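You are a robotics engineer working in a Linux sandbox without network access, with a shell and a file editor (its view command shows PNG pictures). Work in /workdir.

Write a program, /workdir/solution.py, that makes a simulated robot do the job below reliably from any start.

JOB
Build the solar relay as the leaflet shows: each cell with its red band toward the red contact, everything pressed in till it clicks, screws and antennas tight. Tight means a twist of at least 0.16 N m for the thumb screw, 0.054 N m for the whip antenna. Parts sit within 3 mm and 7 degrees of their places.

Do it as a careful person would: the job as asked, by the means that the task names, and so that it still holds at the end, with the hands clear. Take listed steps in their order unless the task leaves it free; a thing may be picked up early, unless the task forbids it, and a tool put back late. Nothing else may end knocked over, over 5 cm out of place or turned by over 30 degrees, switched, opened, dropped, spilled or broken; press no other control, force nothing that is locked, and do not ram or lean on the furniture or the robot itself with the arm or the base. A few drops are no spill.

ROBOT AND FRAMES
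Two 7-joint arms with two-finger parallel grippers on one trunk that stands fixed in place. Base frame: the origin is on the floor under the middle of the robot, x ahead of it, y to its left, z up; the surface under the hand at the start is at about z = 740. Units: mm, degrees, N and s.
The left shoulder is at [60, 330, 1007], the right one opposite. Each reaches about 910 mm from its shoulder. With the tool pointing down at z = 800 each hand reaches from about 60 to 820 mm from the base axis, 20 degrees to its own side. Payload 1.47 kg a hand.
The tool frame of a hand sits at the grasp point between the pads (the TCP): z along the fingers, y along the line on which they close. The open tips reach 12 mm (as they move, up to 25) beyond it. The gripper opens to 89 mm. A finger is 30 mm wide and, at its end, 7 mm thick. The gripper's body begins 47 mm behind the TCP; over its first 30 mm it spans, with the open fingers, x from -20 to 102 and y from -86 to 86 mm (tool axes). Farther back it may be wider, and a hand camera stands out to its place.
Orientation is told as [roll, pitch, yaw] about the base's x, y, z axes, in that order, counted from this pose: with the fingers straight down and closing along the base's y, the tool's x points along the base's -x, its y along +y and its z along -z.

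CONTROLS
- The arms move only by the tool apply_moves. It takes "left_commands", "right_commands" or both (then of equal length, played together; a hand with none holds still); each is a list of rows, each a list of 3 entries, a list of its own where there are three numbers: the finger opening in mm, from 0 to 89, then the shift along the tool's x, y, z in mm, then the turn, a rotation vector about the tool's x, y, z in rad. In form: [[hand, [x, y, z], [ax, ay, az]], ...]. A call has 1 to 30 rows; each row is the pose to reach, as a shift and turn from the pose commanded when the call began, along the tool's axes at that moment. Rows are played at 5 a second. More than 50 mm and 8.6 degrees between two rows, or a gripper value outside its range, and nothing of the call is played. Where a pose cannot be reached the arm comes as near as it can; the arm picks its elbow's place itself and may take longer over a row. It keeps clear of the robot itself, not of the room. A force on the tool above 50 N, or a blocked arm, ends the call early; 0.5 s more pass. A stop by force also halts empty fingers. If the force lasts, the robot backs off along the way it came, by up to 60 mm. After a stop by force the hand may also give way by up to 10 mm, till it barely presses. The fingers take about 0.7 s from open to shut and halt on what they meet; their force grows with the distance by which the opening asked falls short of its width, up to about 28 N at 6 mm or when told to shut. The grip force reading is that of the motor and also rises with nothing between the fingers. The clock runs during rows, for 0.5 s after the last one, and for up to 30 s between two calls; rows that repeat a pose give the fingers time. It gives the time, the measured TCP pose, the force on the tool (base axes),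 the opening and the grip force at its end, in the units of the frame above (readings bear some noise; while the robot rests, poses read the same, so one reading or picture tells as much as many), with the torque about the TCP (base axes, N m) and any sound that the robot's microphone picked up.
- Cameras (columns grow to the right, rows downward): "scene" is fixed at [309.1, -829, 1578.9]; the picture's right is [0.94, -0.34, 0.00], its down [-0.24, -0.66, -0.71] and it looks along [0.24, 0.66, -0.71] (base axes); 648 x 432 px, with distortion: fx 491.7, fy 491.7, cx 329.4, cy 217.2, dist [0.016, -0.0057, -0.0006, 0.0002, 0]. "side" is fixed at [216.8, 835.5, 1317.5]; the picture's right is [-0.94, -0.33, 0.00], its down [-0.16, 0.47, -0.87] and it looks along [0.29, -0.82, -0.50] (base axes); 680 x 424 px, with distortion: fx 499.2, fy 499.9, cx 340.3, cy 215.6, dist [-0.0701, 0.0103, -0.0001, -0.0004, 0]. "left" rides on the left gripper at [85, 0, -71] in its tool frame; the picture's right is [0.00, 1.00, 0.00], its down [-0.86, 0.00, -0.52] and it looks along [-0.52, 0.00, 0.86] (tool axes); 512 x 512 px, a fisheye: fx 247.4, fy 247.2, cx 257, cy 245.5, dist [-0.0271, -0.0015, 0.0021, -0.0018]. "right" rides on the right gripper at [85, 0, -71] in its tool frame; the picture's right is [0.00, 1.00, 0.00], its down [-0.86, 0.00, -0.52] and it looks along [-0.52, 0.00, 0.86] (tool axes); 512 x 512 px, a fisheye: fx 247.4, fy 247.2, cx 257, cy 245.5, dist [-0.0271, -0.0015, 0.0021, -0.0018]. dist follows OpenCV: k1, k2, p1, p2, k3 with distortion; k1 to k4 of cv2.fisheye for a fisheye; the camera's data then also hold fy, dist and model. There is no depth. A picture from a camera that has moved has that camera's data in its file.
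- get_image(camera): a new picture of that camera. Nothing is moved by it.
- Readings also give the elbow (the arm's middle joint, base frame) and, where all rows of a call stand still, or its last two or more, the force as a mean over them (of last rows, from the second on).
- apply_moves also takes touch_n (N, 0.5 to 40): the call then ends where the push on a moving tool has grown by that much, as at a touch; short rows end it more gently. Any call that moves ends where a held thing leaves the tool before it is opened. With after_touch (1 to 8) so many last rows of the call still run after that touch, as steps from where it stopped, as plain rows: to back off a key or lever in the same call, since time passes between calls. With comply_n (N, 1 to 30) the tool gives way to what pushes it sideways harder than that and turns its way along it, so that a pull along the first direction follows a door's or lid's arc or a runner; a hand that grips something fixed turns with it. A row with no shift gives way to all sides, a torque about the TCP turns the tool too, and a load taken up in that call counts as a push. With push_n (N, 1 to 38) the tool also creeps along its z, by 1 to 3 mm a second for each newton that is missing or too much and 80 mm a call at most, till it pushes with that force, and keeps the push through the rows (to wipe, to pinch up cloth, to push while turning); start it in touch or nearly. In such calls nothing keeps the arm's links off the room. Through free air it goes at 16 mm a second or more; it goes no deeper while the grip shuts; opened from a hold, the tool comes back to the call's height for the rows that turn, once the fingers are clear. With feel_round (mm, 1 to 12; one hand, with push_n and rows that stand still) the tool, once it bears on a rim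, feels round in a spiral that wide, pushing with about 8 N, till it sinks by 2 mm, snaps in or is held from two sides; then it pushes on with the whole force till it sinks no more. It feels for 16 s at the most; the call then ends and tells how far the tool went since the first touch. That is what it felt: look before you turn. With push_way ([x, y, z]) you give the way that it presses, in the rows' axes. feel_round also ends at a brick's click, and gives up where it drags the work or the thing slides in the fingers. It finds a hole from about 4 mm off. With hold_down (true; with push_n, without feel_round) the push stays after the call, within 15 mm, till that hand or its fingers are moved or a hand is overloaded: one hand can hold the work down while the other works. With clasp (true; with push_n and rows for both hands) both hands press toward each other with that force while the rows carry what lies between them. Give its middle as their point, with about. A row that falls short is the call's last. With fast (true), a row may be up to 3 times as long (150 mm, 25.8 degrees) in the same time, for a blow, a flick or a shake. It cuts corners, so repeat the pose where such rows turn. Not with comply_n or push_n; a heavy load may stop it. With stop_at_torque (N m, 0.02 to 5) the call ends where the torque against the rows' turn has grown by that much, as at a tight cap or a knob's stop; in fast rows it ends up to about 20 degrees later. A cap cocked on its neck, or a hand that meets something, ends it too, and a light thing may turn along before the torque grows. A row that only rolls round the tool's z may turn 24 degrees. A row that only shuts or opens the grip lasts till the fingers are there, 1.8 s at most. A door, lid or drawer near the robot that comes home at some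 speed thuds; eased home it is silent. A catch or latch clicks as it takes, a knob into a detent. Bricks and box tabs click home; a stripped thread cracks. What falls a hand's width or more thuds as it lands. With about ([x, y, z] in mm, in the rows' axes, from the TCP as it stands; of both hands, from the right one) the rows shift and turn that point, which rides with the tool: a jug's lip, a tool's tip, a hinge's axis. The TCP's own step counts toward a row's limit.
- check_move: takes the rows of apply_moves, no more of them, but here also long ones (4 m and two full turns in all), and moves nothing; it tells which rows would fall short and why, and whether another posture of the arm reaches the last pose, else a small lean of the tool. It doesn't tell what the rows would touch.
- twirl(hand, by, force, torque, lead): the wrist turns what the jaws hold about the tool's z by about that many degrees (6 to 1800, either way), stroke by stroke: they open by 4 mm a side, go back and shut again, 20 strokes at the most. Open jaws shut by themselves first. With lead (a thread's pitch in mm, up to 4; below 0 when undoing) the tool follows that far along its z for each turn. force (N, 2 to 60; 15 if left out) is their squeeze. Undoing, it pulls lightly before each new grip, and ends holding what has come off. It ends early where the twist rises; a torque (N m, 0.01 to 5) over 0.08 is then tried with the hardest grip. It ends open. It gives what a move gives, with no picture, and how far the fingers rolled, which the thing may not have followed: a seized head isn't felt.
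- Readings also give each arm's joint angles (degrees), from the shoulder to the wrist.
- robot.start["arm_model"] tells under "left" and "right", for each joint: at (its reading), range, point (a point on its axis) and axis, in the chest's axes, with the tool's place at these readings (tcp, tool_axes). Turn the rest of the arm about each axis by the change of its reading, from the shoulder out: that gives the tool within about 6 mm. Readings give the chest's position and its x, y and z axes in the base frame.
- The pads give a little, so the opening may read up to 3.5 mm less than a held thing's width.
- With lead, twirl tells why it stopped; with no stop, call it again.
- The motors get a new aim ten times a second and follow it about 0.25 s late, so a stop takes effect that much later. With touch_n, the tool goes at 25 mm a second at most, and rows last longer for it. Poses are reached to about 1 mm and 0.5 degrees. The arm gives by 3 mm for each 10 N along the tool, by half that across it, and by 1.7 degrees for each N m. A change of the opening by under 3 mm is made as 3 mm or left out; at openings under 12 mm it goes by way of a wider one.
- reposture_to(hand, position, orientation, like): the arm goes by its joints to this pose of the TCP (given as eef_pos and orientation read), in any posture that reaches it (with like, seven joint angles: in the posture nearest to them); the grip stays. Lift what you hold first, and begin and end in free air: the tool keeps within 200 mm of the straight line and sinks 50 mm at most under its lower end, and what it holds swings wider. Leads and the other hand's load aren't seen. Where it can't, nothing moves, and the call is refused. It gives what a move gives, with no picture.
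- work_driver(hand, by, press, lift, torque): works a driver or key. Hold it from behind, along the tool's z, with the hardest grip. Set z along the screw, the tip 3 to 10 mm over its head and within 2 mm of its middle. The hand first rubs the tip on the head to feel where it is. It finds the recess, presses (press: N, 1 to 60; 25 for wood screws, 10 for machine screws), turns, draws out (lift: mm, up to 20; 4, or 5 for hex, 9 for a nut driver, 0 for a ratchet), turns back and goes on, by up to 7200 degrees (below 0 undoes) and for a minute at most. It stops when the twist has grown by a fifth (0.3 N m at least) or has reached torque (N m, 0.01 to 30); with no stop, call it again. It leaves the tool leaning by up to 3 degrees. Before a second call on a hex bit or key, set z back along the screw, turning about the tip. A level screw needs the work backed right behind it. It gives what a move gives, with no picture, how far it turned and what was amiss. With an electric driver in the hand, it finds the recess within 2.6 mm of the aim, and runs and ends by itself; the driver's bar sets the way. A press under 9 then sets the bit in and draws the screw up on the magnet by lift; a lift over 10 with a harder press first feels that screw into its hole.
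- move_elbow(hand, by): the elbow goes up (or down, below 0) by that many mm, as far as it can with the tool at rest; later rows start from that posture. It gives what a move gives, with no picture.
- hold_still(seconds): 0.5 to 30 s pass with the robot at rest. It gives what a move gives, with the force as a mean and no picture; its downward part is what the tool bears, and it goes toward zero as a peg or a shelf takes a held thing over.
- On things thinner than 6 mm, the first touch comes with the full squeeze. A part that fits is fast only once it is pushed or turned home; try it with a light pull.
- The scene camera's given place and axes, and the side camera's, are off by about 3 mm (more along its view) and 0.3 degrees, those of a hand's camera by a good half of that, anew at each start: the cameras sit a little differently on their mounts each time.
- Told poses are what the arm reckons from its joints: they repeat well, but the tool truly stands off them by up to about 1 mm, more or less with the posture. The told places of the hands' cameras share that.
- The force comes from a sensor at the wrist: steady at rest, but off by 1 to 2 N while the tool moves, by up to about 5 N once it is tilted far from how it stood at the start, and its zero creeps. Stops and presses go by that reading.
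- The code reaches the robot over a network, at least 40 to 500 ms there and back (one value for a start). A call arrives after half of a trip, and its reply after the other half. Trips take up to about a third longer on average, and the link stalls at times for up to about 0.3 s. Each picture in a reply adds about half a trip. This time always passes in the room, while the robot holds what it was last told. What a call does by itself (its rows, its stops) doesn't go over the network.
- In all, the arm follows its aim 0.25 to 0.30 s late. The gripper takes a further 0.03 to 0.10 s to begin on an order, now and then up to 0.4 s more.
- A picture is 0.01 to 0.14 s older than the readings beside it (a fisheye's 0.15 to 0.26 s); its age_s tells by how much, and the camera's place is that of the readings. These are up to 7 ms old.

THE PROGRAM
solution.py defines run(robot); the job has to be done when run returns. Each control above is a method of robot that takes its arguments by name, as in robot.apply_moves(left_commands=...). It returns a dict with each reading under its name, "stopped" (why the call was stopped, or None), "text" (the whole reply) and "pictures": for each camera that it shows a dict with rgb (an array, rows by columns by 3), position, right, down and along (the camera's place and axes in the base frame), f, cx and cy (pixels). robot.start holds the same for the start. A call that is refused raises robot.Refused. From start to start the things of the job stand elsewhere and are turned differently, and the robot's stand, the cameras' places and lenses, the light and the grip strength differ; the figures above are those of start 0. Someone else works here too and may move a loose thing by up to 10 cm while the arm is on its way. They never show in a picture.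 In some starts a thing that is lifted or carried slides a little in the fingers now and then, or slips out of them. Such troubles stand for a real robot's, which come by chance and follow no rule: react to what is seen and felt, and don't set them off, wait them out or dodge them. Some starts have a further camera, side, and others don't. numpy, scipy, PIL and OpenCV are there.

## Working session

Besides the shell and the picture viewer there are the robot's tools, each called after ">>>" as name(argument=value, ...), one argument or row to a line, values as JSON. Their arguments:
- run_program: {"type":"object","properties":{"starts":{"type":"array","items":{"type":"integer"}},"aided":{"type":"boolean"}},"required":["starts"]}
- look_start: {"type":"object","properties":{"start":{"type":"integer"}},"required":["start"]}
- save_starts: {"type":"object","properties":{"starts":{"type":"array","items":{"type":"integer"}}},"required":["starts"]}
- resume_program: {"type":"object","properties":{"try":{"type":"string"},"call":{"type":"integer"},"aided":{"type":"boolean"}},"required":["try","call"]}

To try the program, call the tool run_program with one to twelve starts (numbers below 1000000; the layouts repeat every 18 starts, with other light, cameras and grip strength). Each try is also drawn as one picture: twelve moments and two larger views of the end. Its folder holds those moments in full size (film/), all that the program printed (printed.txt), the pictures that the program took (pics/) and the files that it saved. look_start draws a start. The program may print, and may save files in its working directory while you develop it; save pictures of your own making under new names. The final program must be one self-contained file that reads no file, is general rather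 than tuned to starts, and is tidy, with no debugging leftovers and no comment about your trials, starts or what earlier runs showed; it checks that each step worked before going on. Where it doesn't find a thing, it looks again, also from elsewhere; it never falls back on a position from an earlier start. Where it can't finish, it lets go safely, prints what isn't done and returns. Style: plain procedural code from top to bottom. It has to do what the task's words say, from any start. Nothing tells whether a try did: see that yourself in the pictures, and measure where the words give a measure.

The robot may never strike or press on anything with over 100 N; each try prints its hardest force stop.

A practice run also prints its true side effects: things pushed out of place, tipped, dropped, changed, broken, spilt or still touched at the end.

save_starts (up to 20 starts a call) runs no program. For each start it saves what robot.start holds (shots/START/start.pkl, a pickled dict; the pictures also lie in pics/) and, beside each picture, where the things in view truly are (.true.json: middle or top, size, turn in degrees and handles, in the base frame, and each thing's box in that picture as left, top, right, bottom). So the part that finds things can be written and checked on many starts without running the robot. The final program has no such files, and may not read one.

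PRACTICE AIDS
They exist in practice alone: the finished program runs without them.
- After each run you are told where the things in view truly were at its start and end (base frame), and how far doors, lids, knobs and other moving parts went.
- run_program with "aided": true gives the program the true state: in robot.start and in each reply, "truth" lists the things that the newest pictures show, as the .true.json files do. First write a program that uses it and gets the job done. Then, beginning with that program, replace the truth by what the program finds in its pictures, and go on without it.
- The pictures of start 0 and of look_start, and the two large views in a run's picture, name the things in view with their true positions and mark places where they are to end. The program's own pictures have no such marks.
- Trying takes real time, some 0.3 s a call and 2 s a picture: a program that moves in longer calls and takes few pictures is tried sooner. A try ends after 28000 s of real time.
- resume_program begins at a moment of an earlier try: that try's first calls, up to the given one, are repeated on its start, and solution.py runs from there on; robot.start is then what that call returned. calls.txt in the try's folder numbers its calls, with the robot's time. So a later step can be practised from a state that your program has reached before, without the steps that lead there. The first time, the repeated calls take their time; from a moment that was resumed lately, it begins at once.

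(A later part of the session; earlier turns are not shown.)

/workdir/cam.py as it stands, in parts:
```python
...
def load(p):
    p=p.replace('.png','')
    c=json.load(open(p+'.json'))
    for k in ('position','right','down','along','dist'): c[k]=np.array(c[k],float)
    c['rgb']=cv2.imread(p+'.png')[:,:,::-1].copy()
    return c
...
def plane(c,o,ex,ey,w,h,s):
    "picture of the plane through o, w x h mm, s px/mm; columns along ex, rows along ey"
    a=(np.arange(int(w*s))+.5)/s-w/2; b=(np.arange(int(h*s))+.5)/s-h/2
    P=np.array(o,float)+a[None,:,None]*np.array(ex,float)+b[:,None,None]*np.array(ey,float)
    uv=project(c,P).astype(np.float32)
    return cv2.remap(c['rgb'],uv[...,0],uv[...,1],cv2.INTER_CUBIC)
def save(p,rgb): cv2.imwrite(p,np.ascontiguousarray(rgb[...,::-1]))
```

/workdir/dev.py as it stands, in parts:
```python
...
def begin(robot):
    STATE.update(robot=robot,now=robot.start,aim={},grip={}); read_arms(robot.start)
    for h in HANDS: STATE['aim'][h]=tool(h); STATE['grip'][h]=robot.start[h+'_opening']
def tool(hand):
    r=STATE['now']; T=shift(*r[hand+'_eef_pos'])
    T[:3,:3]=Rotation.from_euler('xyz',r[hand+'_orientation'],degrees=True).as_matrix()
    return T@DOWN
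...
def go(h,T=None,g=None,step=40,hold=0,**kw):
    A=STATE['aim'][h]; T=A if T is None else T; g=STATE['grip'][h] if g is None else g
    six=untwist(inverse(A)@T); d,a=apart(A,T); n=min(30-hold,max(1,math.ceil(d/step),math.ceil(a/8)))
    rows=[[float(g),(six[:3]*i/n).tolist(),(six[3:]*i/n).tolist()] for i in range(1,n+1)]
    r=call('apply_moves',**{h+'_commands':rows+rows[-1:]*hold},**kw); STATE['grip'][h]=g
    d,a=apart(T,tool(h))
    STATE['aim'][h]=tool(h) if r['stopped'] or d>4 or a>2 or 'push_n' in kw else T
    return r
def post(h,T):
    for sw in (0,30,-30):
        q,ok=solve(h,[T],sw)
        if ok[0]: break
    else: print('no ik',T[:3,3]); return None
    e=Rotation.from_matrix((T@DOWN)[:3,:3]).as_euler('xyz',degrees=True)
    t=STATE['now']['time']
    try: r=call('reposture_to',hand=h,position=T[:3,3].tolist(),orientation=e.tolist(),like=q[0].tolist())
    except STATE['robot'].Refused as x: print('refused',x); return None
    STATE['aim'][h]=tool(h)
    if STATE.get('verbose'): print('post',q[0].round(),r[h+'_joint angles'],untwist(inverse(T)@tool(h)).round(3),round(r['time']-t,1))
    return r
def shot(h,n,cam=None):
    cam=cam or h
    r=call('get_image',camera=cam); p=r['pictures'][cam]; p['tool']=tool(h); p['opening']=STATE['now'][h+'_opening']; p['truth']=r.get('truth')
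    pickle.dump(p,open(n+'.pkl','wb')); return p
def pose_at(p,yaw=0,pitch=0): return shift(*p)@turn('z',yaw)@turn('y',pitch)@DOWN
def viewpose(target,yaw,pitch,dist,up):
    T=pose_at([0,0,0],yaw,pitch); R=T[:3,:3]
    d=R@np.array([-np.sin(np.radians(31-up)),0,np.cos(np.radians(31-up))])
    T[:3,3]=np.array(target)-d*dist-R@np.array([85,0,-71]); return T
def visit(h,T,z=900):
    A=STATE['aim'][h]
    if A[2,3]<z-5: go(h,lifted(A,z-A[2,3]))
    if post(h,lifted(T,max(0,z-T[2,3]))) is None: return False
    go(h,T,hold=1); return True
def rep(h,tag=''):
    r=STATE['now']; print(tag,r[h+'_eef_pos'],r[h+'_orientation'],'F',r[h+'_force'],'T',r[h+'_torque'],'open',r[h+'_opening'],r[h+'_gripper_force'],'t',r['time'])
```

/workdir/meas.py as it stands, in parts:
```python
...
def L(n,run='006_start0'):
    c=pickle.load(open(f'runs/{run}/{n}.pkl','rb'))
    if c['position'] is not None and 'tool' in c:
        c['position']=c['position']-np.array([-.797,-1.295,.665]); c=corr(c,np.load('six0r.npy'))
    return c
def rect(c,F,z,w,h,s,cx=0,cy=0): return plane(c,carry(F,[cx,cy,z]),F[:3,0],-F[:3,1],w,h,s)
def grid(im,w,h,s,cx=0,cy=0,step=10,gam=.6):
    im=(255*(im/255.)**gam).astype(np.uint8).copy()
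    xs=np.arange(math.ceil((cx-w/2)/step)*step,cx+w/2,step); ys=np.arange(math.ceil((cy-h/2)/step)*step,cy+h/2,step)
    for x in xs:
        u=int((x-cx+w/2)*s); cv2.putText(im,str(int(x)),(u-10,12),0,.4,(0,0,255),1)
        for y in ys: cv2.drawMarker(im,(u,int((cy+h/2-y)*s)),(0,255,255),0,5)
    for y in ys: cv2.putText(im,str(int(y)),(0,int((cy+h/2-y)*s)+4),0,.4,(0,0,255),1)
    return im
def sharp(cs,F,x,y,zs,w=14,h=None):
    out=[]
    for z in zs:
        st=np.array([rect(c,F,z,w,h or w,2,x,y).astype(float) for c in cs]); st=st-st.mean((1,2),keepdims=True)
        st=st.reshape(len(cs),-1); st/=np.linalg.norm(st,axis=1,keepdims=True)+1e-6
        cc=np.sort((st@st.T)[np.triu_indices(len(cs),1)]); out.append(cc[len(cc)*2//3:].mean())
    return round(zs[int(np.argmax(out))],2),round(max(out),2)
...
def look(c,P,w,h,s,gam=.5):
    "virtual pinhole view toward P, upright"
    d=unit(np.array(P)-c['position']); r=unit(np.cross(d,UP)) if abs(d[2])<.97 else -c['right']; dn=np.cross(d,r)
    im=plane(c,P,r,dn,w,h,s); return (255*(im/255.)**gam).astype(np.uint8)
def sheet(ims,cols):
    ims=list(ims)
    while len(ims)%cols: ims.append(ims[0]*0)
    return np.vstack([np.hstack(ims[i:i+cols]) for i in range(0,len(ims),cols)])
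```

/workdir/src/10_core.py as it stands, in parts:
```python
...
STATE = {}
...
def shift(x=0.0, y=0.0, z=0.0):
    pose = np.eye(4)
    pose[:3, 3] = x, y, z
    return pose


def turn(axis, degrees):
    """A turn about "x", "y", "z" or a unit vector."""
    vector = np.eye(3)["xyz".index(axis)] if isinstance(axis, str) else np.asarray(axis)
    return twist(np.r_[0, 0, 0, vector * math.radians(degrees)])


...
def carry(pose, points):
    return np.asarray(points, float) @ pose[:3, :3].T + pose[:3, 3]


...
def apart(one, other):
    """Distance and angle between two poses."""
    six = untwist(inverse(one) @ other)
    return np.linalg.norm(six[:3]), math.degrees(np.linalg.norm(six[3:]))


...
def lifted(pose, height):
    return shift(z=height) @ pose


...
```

View /workdir/v/a.png

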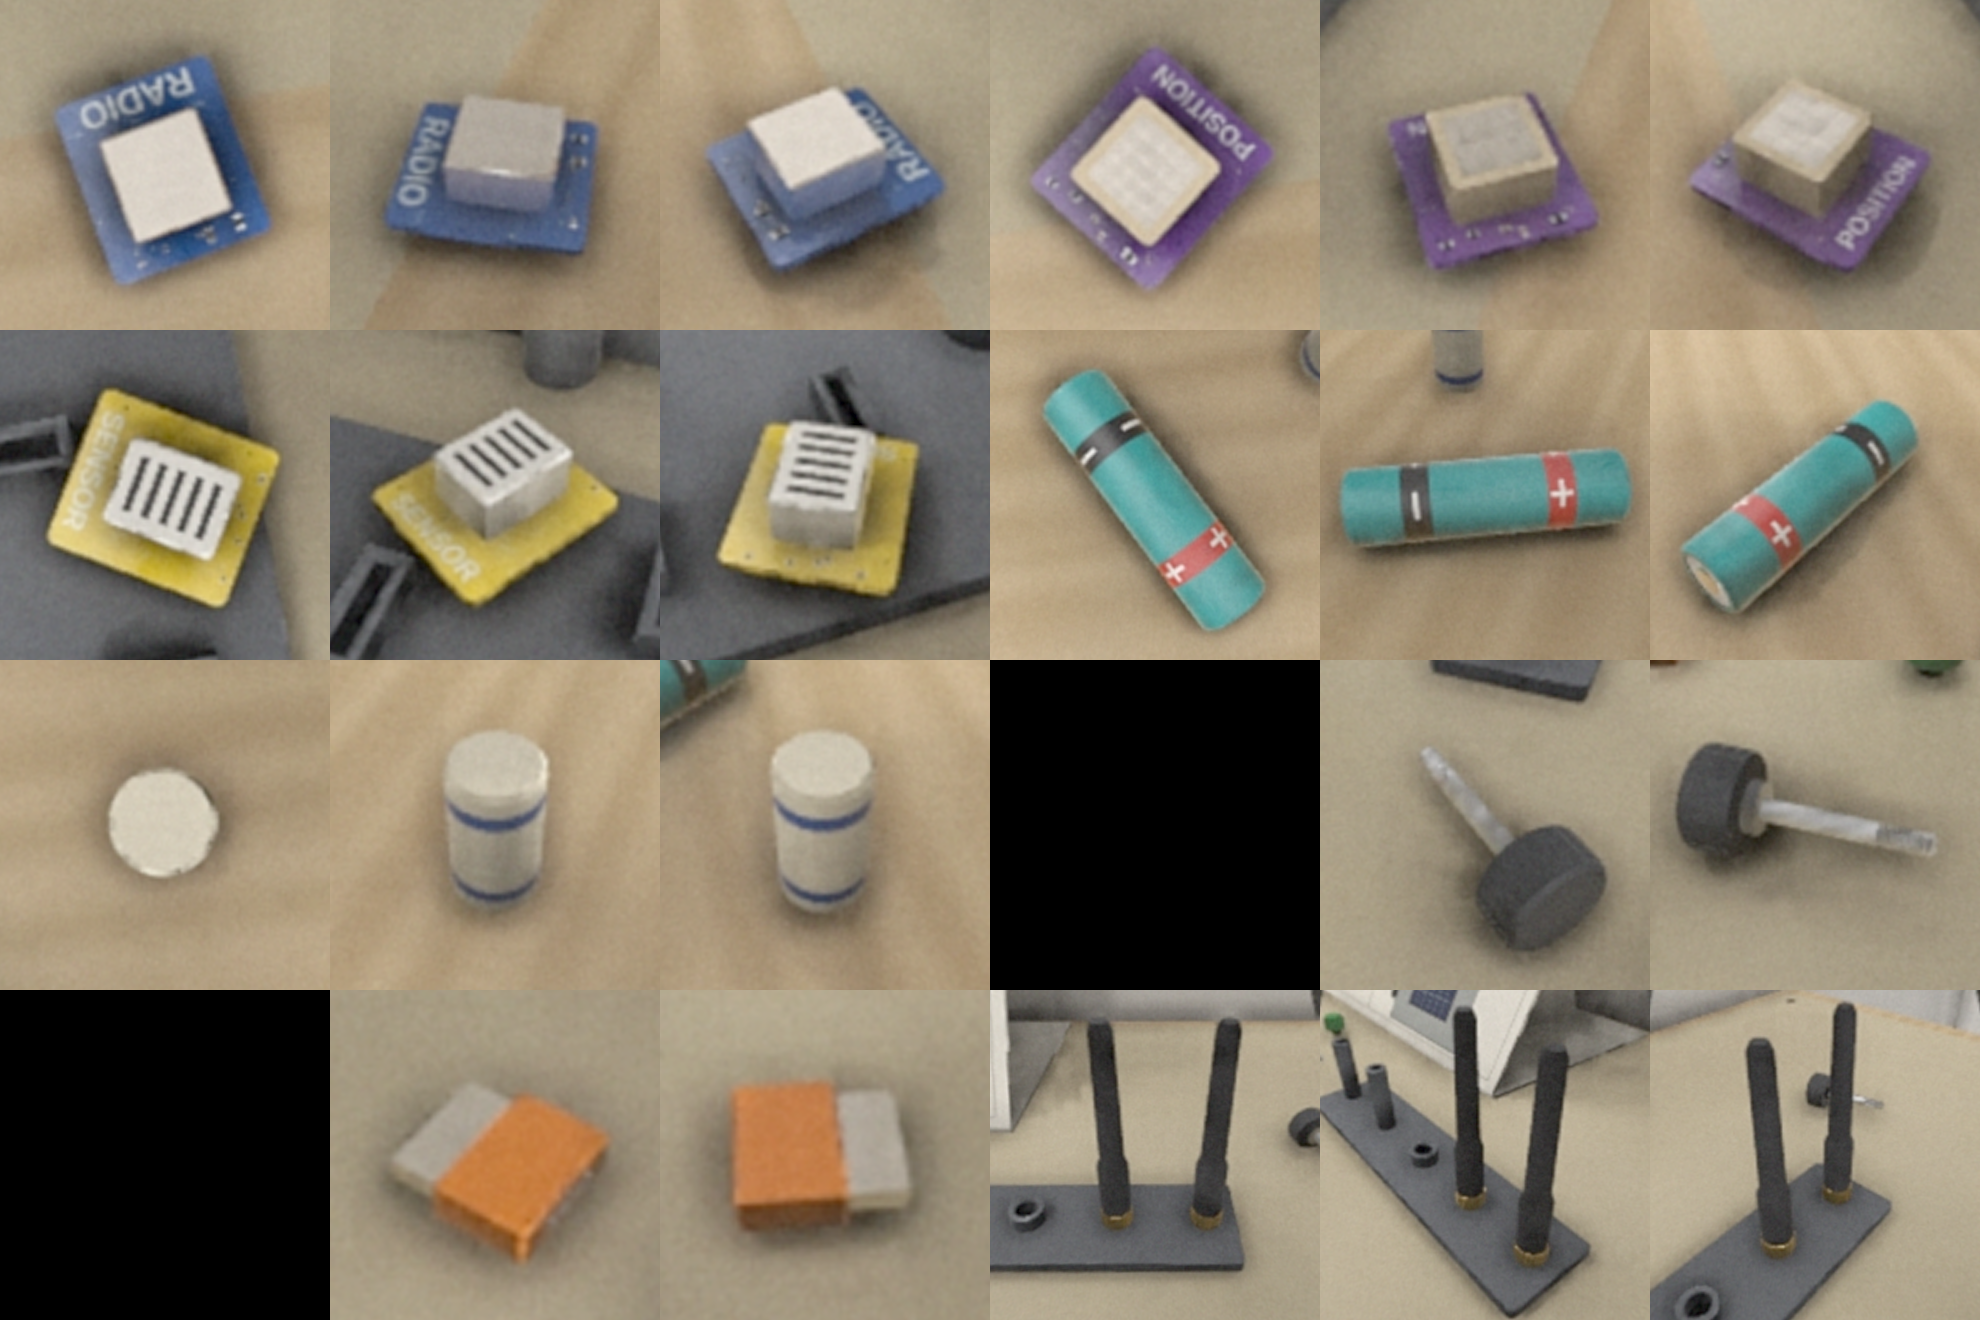

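```bash
cd /workdir; python3 - <<'E'
s=open('dev.py').read()
s=s.replace("""    else: print('no ik',T[:3,3]); return None
""","""    else:
        print('no ik',T[:3,3]); q=None
        if not anyway: return None
""").replace("def post(h,T):","def post(h,T,anyway=False):").replace("like=q[0].tolist())","**({} if q is None else dict(like=q[0].tolist())))").replace("if STATE.get('verbose'):","if STATE.get('verbose') and q is not None:")
s+='''
def tipz(w): return 12+math.sqrt(55**2-(w/2-9)**2)-42.04
def truth(name,k=0): return [t for t in STATE['robot'].start['truth'] if t['name']==name][k]
def grab(h,xy,ztip,yaw,w,pre=16):
    go(h,g=min(89,w+pre))
    visit(h,pose_at([xy[0],xy[1],ztip+tipz(w)+40],yaw))
    go(h,pose_at([xy[0],xy[1],ztip+tipz(w)],yaw),touch_n=5,step=10); 
    go(h,g=0); rep(h,'grab')
    return tool(h)
'''
open('dev.py','w').write(s)
E
cat > ex.py <<'E'
def run(robot):
    begin(robot); t=time.time()
    def show(h,n,z=25,far=False):
        o='left' if h=='right' else 'right'; sg=1 if h=='right' else -1
        P=np.array([430,0,930.])
        for k,(yaw,pitch) in enumerate(((-20*sg,0),(-90*sg,0),(-90*sg,55))):
            T=pose_at(P,yaw,pitch)@shift(z=-z)
            if k==0: visit(h,T,950)
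            else: go(h,T,hold=1)
            if k==0:
                if apart(STATE['aim'][o],V[o])[0]>20: go(o,V[o],hold=1)
                shot(h,n+'_own')
            p=shot(h,f'{n}_{k}',o)
        go(h,pose_at(P,-90*sg,0)@shift(z=-z))
    V={'left':viewpose([430,0,930],90,85,125,22),'right':viewpose([430,0,930],-90,85,125,22)}
    post('left',pose_at([400,330,950],150)); post('left',shift(y=200)@V['left'],True); print(STATE['now']['left_joint angles'])
    h='right'
    go('left',V['left'],hold=1)
    for n,xy,zt,yaw,w in (('radio',[448,-226],750,-79,16),('fuse',[686,-97],741,-15-180,19),('screw',[699,-191],744,-37-90,23)):
        T=grab(h,xy,zt,yaw,w); go(h,lifted(T,60)); show(h,n)
        visit(h,lifted(T,30),950); go(h,T,touch_n=3,step=10); go(h,g=w+16); go(h,lifted(T,100))
    T=grab(h,[710.2,-440],800,-90,8,pre=24); go(h,lifted(T,8),step=2); rep(h,'pull'); go(h,lifted(T,60)); rep(h,'pull'); show(h,'ant',60)
    visit(h,lifted(T,30),950); go(h,T,touch_n=3,step=10); go(h,g=30); go(h,lifted(T,150))
    # the gripper itself
    go(h,g=30)
    go('left',shift(y=120)@V['left'],hold=1)
    for k,yaw in enumerate((-90,-180,-20)):
        post(h,pose_at([430,0,880],yaw)); shot(h,f'hand{k}','left')
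        if k==0: go(h,g=89,hold=2); shot(h,f'hand3','left'); go(h,g=30)
    post(h,pose_at([400,-330,950],-150)); go('left',shift(y=200)@V['left']); post('left',pose_at([400,330,950],150))
    post('right',shift(y=-200)@V['right'],True); go('right',V['right'],hold=1)
    h='left'
    for n,xy,zt,yaw,w in (('keep',[352,258],743,80,13),('cell',[341,111],744,117+90,18),('caps',[370,59],755,60,16)):
        T=grab(h,xy,zt,yaw,w); go(h,lifted(T,60)); show(h,n)
        visit(h,lifted(T,30),950); go(h,T,touch_n=3,step=10); go(h,g=w+16); go(h,lifted(T,100))
    for k,(yaw,pitch,up,d) in enumerate(((60,0,22,135),(120,0,22,135),(180,0,22,135),(40,-25,10,125),(-60,-25,10,125))):
        if visit(h,viewpose([680,85,755],yaw,pitch,d,up)): shot(h,f'pan{k}')
    print(time.time()-t)
E
cat src/10_core.py src/20_arm.py dev.py ex.py > solution.py
```

```text
(no output)
```

>>> run_program(
  starts=[0],
  aided=true,
)

```text
start 0: the program ran to its end; ended at 370 s after 192 calls; force stops 0; side effects: none; picture: runs/007_start0/film.png
truly, at the start (base frame, mm): relay case middle [579.0, -105.0, 758.0], turned -91.0 degrees; drying capsule middle [726.0, -4.0, 755.0], turned -20.0 degrees; drying capsule middle [370.0, 59.0, 755.0], turned 119.0 degrees; relay lid middle [442.0, -395.0, 765.0], turned -138.0 degrees; radio module middle [448.0, -226.0, 749.0], turned 101.0 degrees; position module middle [466.0, -105.0, 749.0], turned 38.0 degrees; charger module middle [771.0, 250.0, 750.0], turned -180.0 degrees; sensor module middle [556.0, 55.0, 756.0], turned 149.0 degrees; lithium cell middle [568.0, 369.0, 749.0], turned -163.0 degrees; lithium cell middle [341.0, 111.0, 749.0], turned 117.0 degrees; fuse middle [686.0, -97.0, 743.0], turned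 -105.0 degrees; cell keeper middle [352.0, 258.0, 746.0], turned 80.0 degrees; cell keeper middle [690.0, 188.0, 746.0], turned -140.0 degrees; thumb screw middle [765.0, -518.0, 751.0], turned -166.0 degrees; thumb screw middle [699.0, -191.0, 751.0], turned -37.0 degrees; vent cap middle [758.0, -137.0, 749.0], turned -108.0 degrees
truly, at the end (base frame, mm): relay case middle [579.0, -105.0, 758.0], turned -91.0 degrees; drying capsule middle [726.0, -4.0, 755.0], turned -20.0 degrees; drying capsule middle [371.0, 59.0, 755.0], turned 102.0 degrees; relay lid middle [442.0, -395.0, 765.0], turned -138.0 degrees; radio module middle [449.0, -226.0, 749.0], turned 101.0 degrees; position module middle [466.0, -105.0, 749.0], turned 38.0 degrees; charger module middle [771.0, 250.0, 750.0], turned -180.0 degrees; sensor module middle [556.0, 55.0, 756.0], turned 149.0 degrees; lithium cell middle [568.0, 369.0, 749.0], turned -163.0 degrees; lithium cell middle [340.0, 111.0, 749.0], turned 118.0 degrees; fuse middle [684.0, -97.0, 743.0], turned -105.0 degrees; cell keeper middle [431.0, -1.0, 746.0], turned 20.0 degrees; cell keeper middle [690.0, 188.0, 746.0], turned -140.0 degrees; thumb screw middle [765.0, -518.0, 751.0], turned -166.0 degrees; thumb screw middle [701.0, -194.0, 748.0], turned -84.0 degrees; vent cap middle [758.0, -137.0, 749.0], turned -108.0 degrees
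[-28.1, 26.3, 2.0, 130.9, 63.6, 94.5, -159.1]
grab [448.0, -226.6, 775.4] [0.1, 0.0, -78.9] F [0.1, 0.1, 0.1] T [-0.01, 0.02, 0.0] open 17.2 28.5 t 20.1
grab [686.2, -97.2, 766.3] [-0.1, -0.2, 165.3] F [-0.2, 0.0, -0.2] T [0.0, -0.03, 0.0] open 18.8 28.2 t 60.8
   >>  ["stopped in row 4 (right hand): the force on the tool changed by as much as was asked; the commanded pose now lies on the row's line, as far along as the tool got"]
grab [699.2, -191.1, 787.0] [0.2, -0.2, -127.3] F [-0.1, 0.3, -0.2] T [-0.05, -0.01, -0.01] open 0.0 22.1 t 105.0
grab [709.9, -441.4, 825.0] [0.0, 0.0, -90.1] F [0.0, 0.3, 0.1] T [-0.05, 0.01, 0.0] open 10.4 27.9 t 147.0
pull [709.4, -442.3, 832.8] [-0.1, 0.0, -90.1] F [0.0, 0.4, -0.2] T [-0.06, 0.0, -0.01] open 10.4 27.7 t 148.9
pull [709.8, -442.5, 885.5] [0.0, 0.0, -90.1] F [-0.4, 0.4, -0.2] T [-0.07, -0.06, 0.0] open 10.4 27.6 t 150.3
   >>  ["stopped in row 3 (right hand): the force on the tool changed by as much as was asked; the commanded pose now lies on the row's line, as far along as the tool got"]
grab [352.0, 258.3, 767.3] [0.2, 0.0, 80.4] F [0.5, -0.1, -0.4] T [0.0, 0.07, 0.0] open 12.7 27.8 t 221.1
   >> None ['heard: thud']
   >>  ['stopped in row 1 (left hand): the held thing left the tool; the commanded pose is now the measured one']
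grab [340.8, 110.2, 769.0] [-0.1, 0.0, -152.7] F [0.4, -0.1, -0.8] T [0.02, 0.06, -0.01] open 18.1 27.4 t 262.4
grab [370.1, 59.2, 780.0] [0.0, 0.0, 59.9] F [0.4, -0.2, -0.9] T [0.03, 0.06, -0.01] open 16.0 28.0 t 305.9
292.6541693210602
```

```bash
cd /workdir; cat > t.py <<'E'
from meas import *
ims=[]
for n,w,z in (('radio',60,930),('fuse',60,930),('keep',90,930),('cell',90,930),('caps',70,930),('ant',130,930)):
    for k in ('own',0,1,2):
        try:
            c=pickle.load(open(f'runs/007_start0/{n}_{k}.pkl','rb'))
            ims.append(cv2.resize(look(c,[430,0,z],w,w,320/w,.7),(320,320)))
        except FileNotFoundError: ims.append(ims[0]*0)
save('v/a.png',np.hstack([sheet(ims[:12],4),sheet(ims[12:],4)])[:, :])
ims=[]
for k in range(4):
    c=pickle.load(open(f'runs/007_start0/hand{k}.pkl','rb')); F=c['tool']
    ex=F[:3,1] if k in (0,3) else F[:3,0]
    im=plane(c,carry(F,[0,0,-90]),ex,F[:3,2],240,260,2); ims.append(grid(im,240,260,2,0,90,20))
save('v/b.png',sheet(ims,4))
E
python3 t.py
```

```text
(no output)
```

View /workdir/v/a.png

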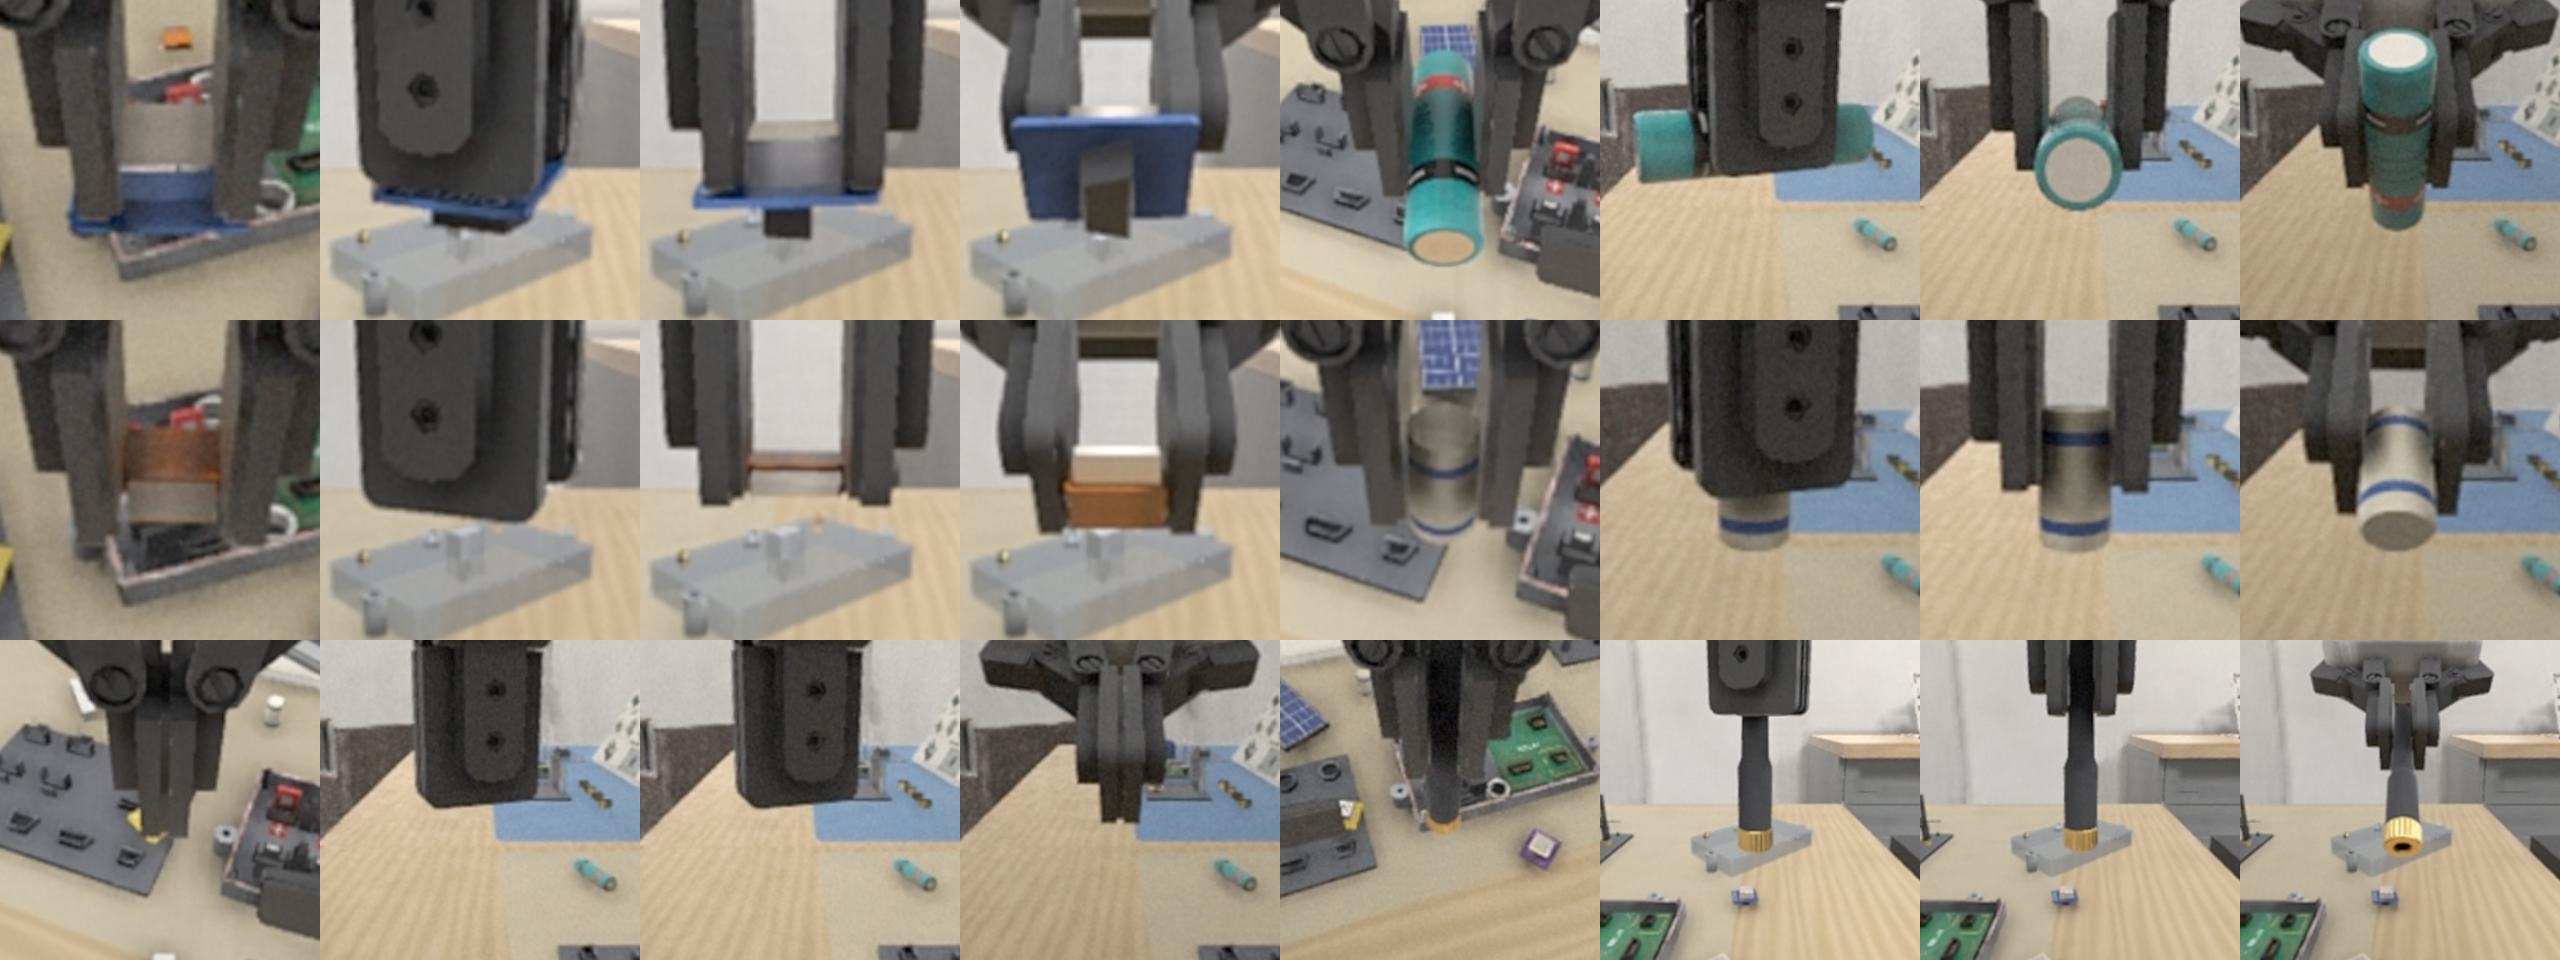

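View /workdir/v/b.png

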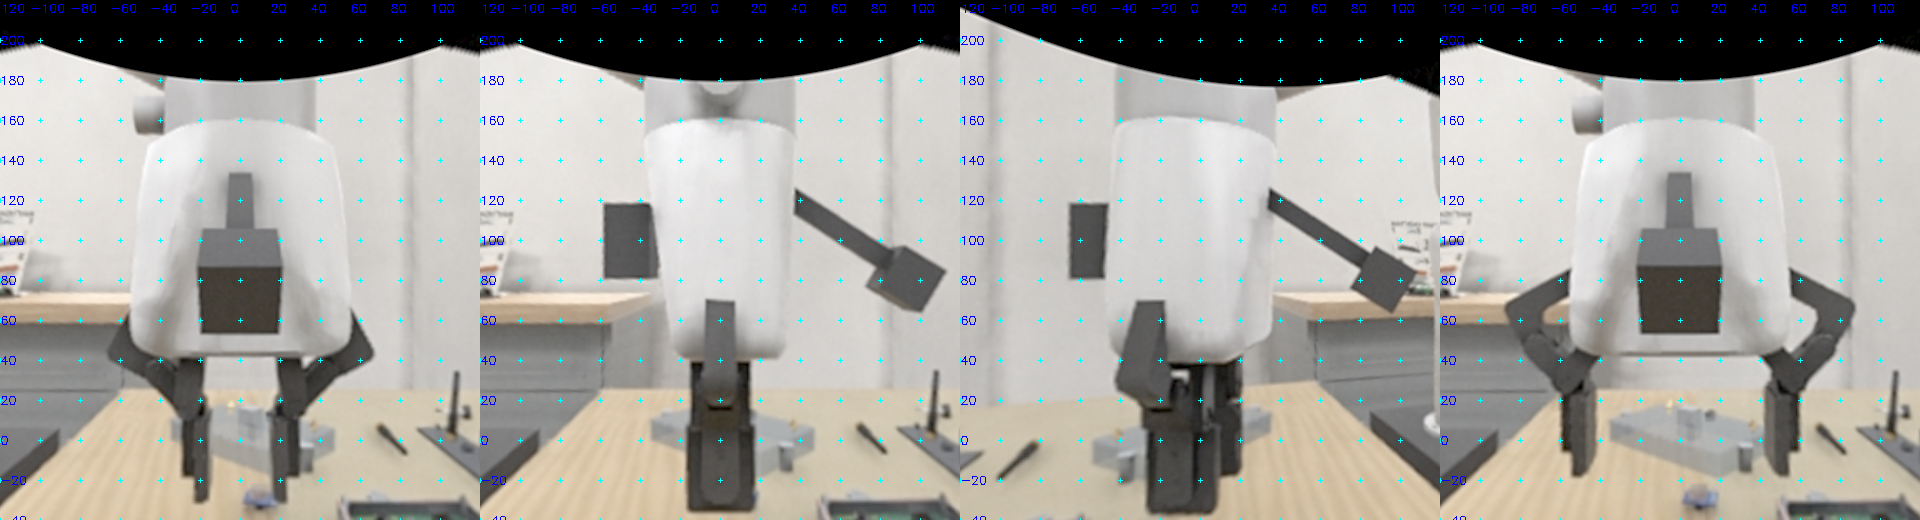

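```bash
cd /workdir; cat > t.py <<'E'
from meas import *
LID=shift(442,-395,740)@turn('z',-138)
cs=[L(f'lid{k}') for k in range(8)]
zs=np.arange(-5,60,.25)
for n,x,y,w in (('ear',103,-20,20),('ear',-103,-20,20),('jack',75,40,12),('jack',-75,40,12),('vent',0,45,18),('post',0,0,30),('wood',0,-110,40)):
    print(n,sharp(cs,LID,x,y,zs,w))
a=grid(np.median([rect(c,LID,30,236,132,4) for c in cs],0),236,132,4,gam=1.2); b=grid(np.median([rect(c,LID,50,236,132,4) for c in cs],0),236,132,4,gam=1.2)
ims=[cv2.resize(look(cs[k],carry(LID,[0,20,35]),110,110,4.3,1.2),(472,472)) for k in (1,3,5,7)]
ps=[pickle.load(open(f,'rb')) for f in sorted(glob.glob('runs/007_start0/pan*.pkl'))]
P=shift(690,80,740)
print(sharp(ps,P,0,0,zs,30))
ims+=[cv2.resize(look(c,[690,80,755],150,150,3,.8),(472,472)) for c in ps[-4:]]
save('v/a.png',np.vstack([np.hstack([a,b]),sheet(ims,4)]))
E
python3 t.py
```

```text
ear (np.float64(29.75), np.float64(0.85))
ear (np.float64(30.25), np.float64(0.87))
jack (np.float64(36.5), np.float64(0.59))
jack (np.float64(37.0), np.float64(0.62))
vent (np.float64(36.75), np.float64(0.59))
post (np.float64(50.0), np.float64(0.59))
wood (np.float64(-0.25), np.float64(0.91))
(np.float64(27.75), np.float64(0.54))
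```

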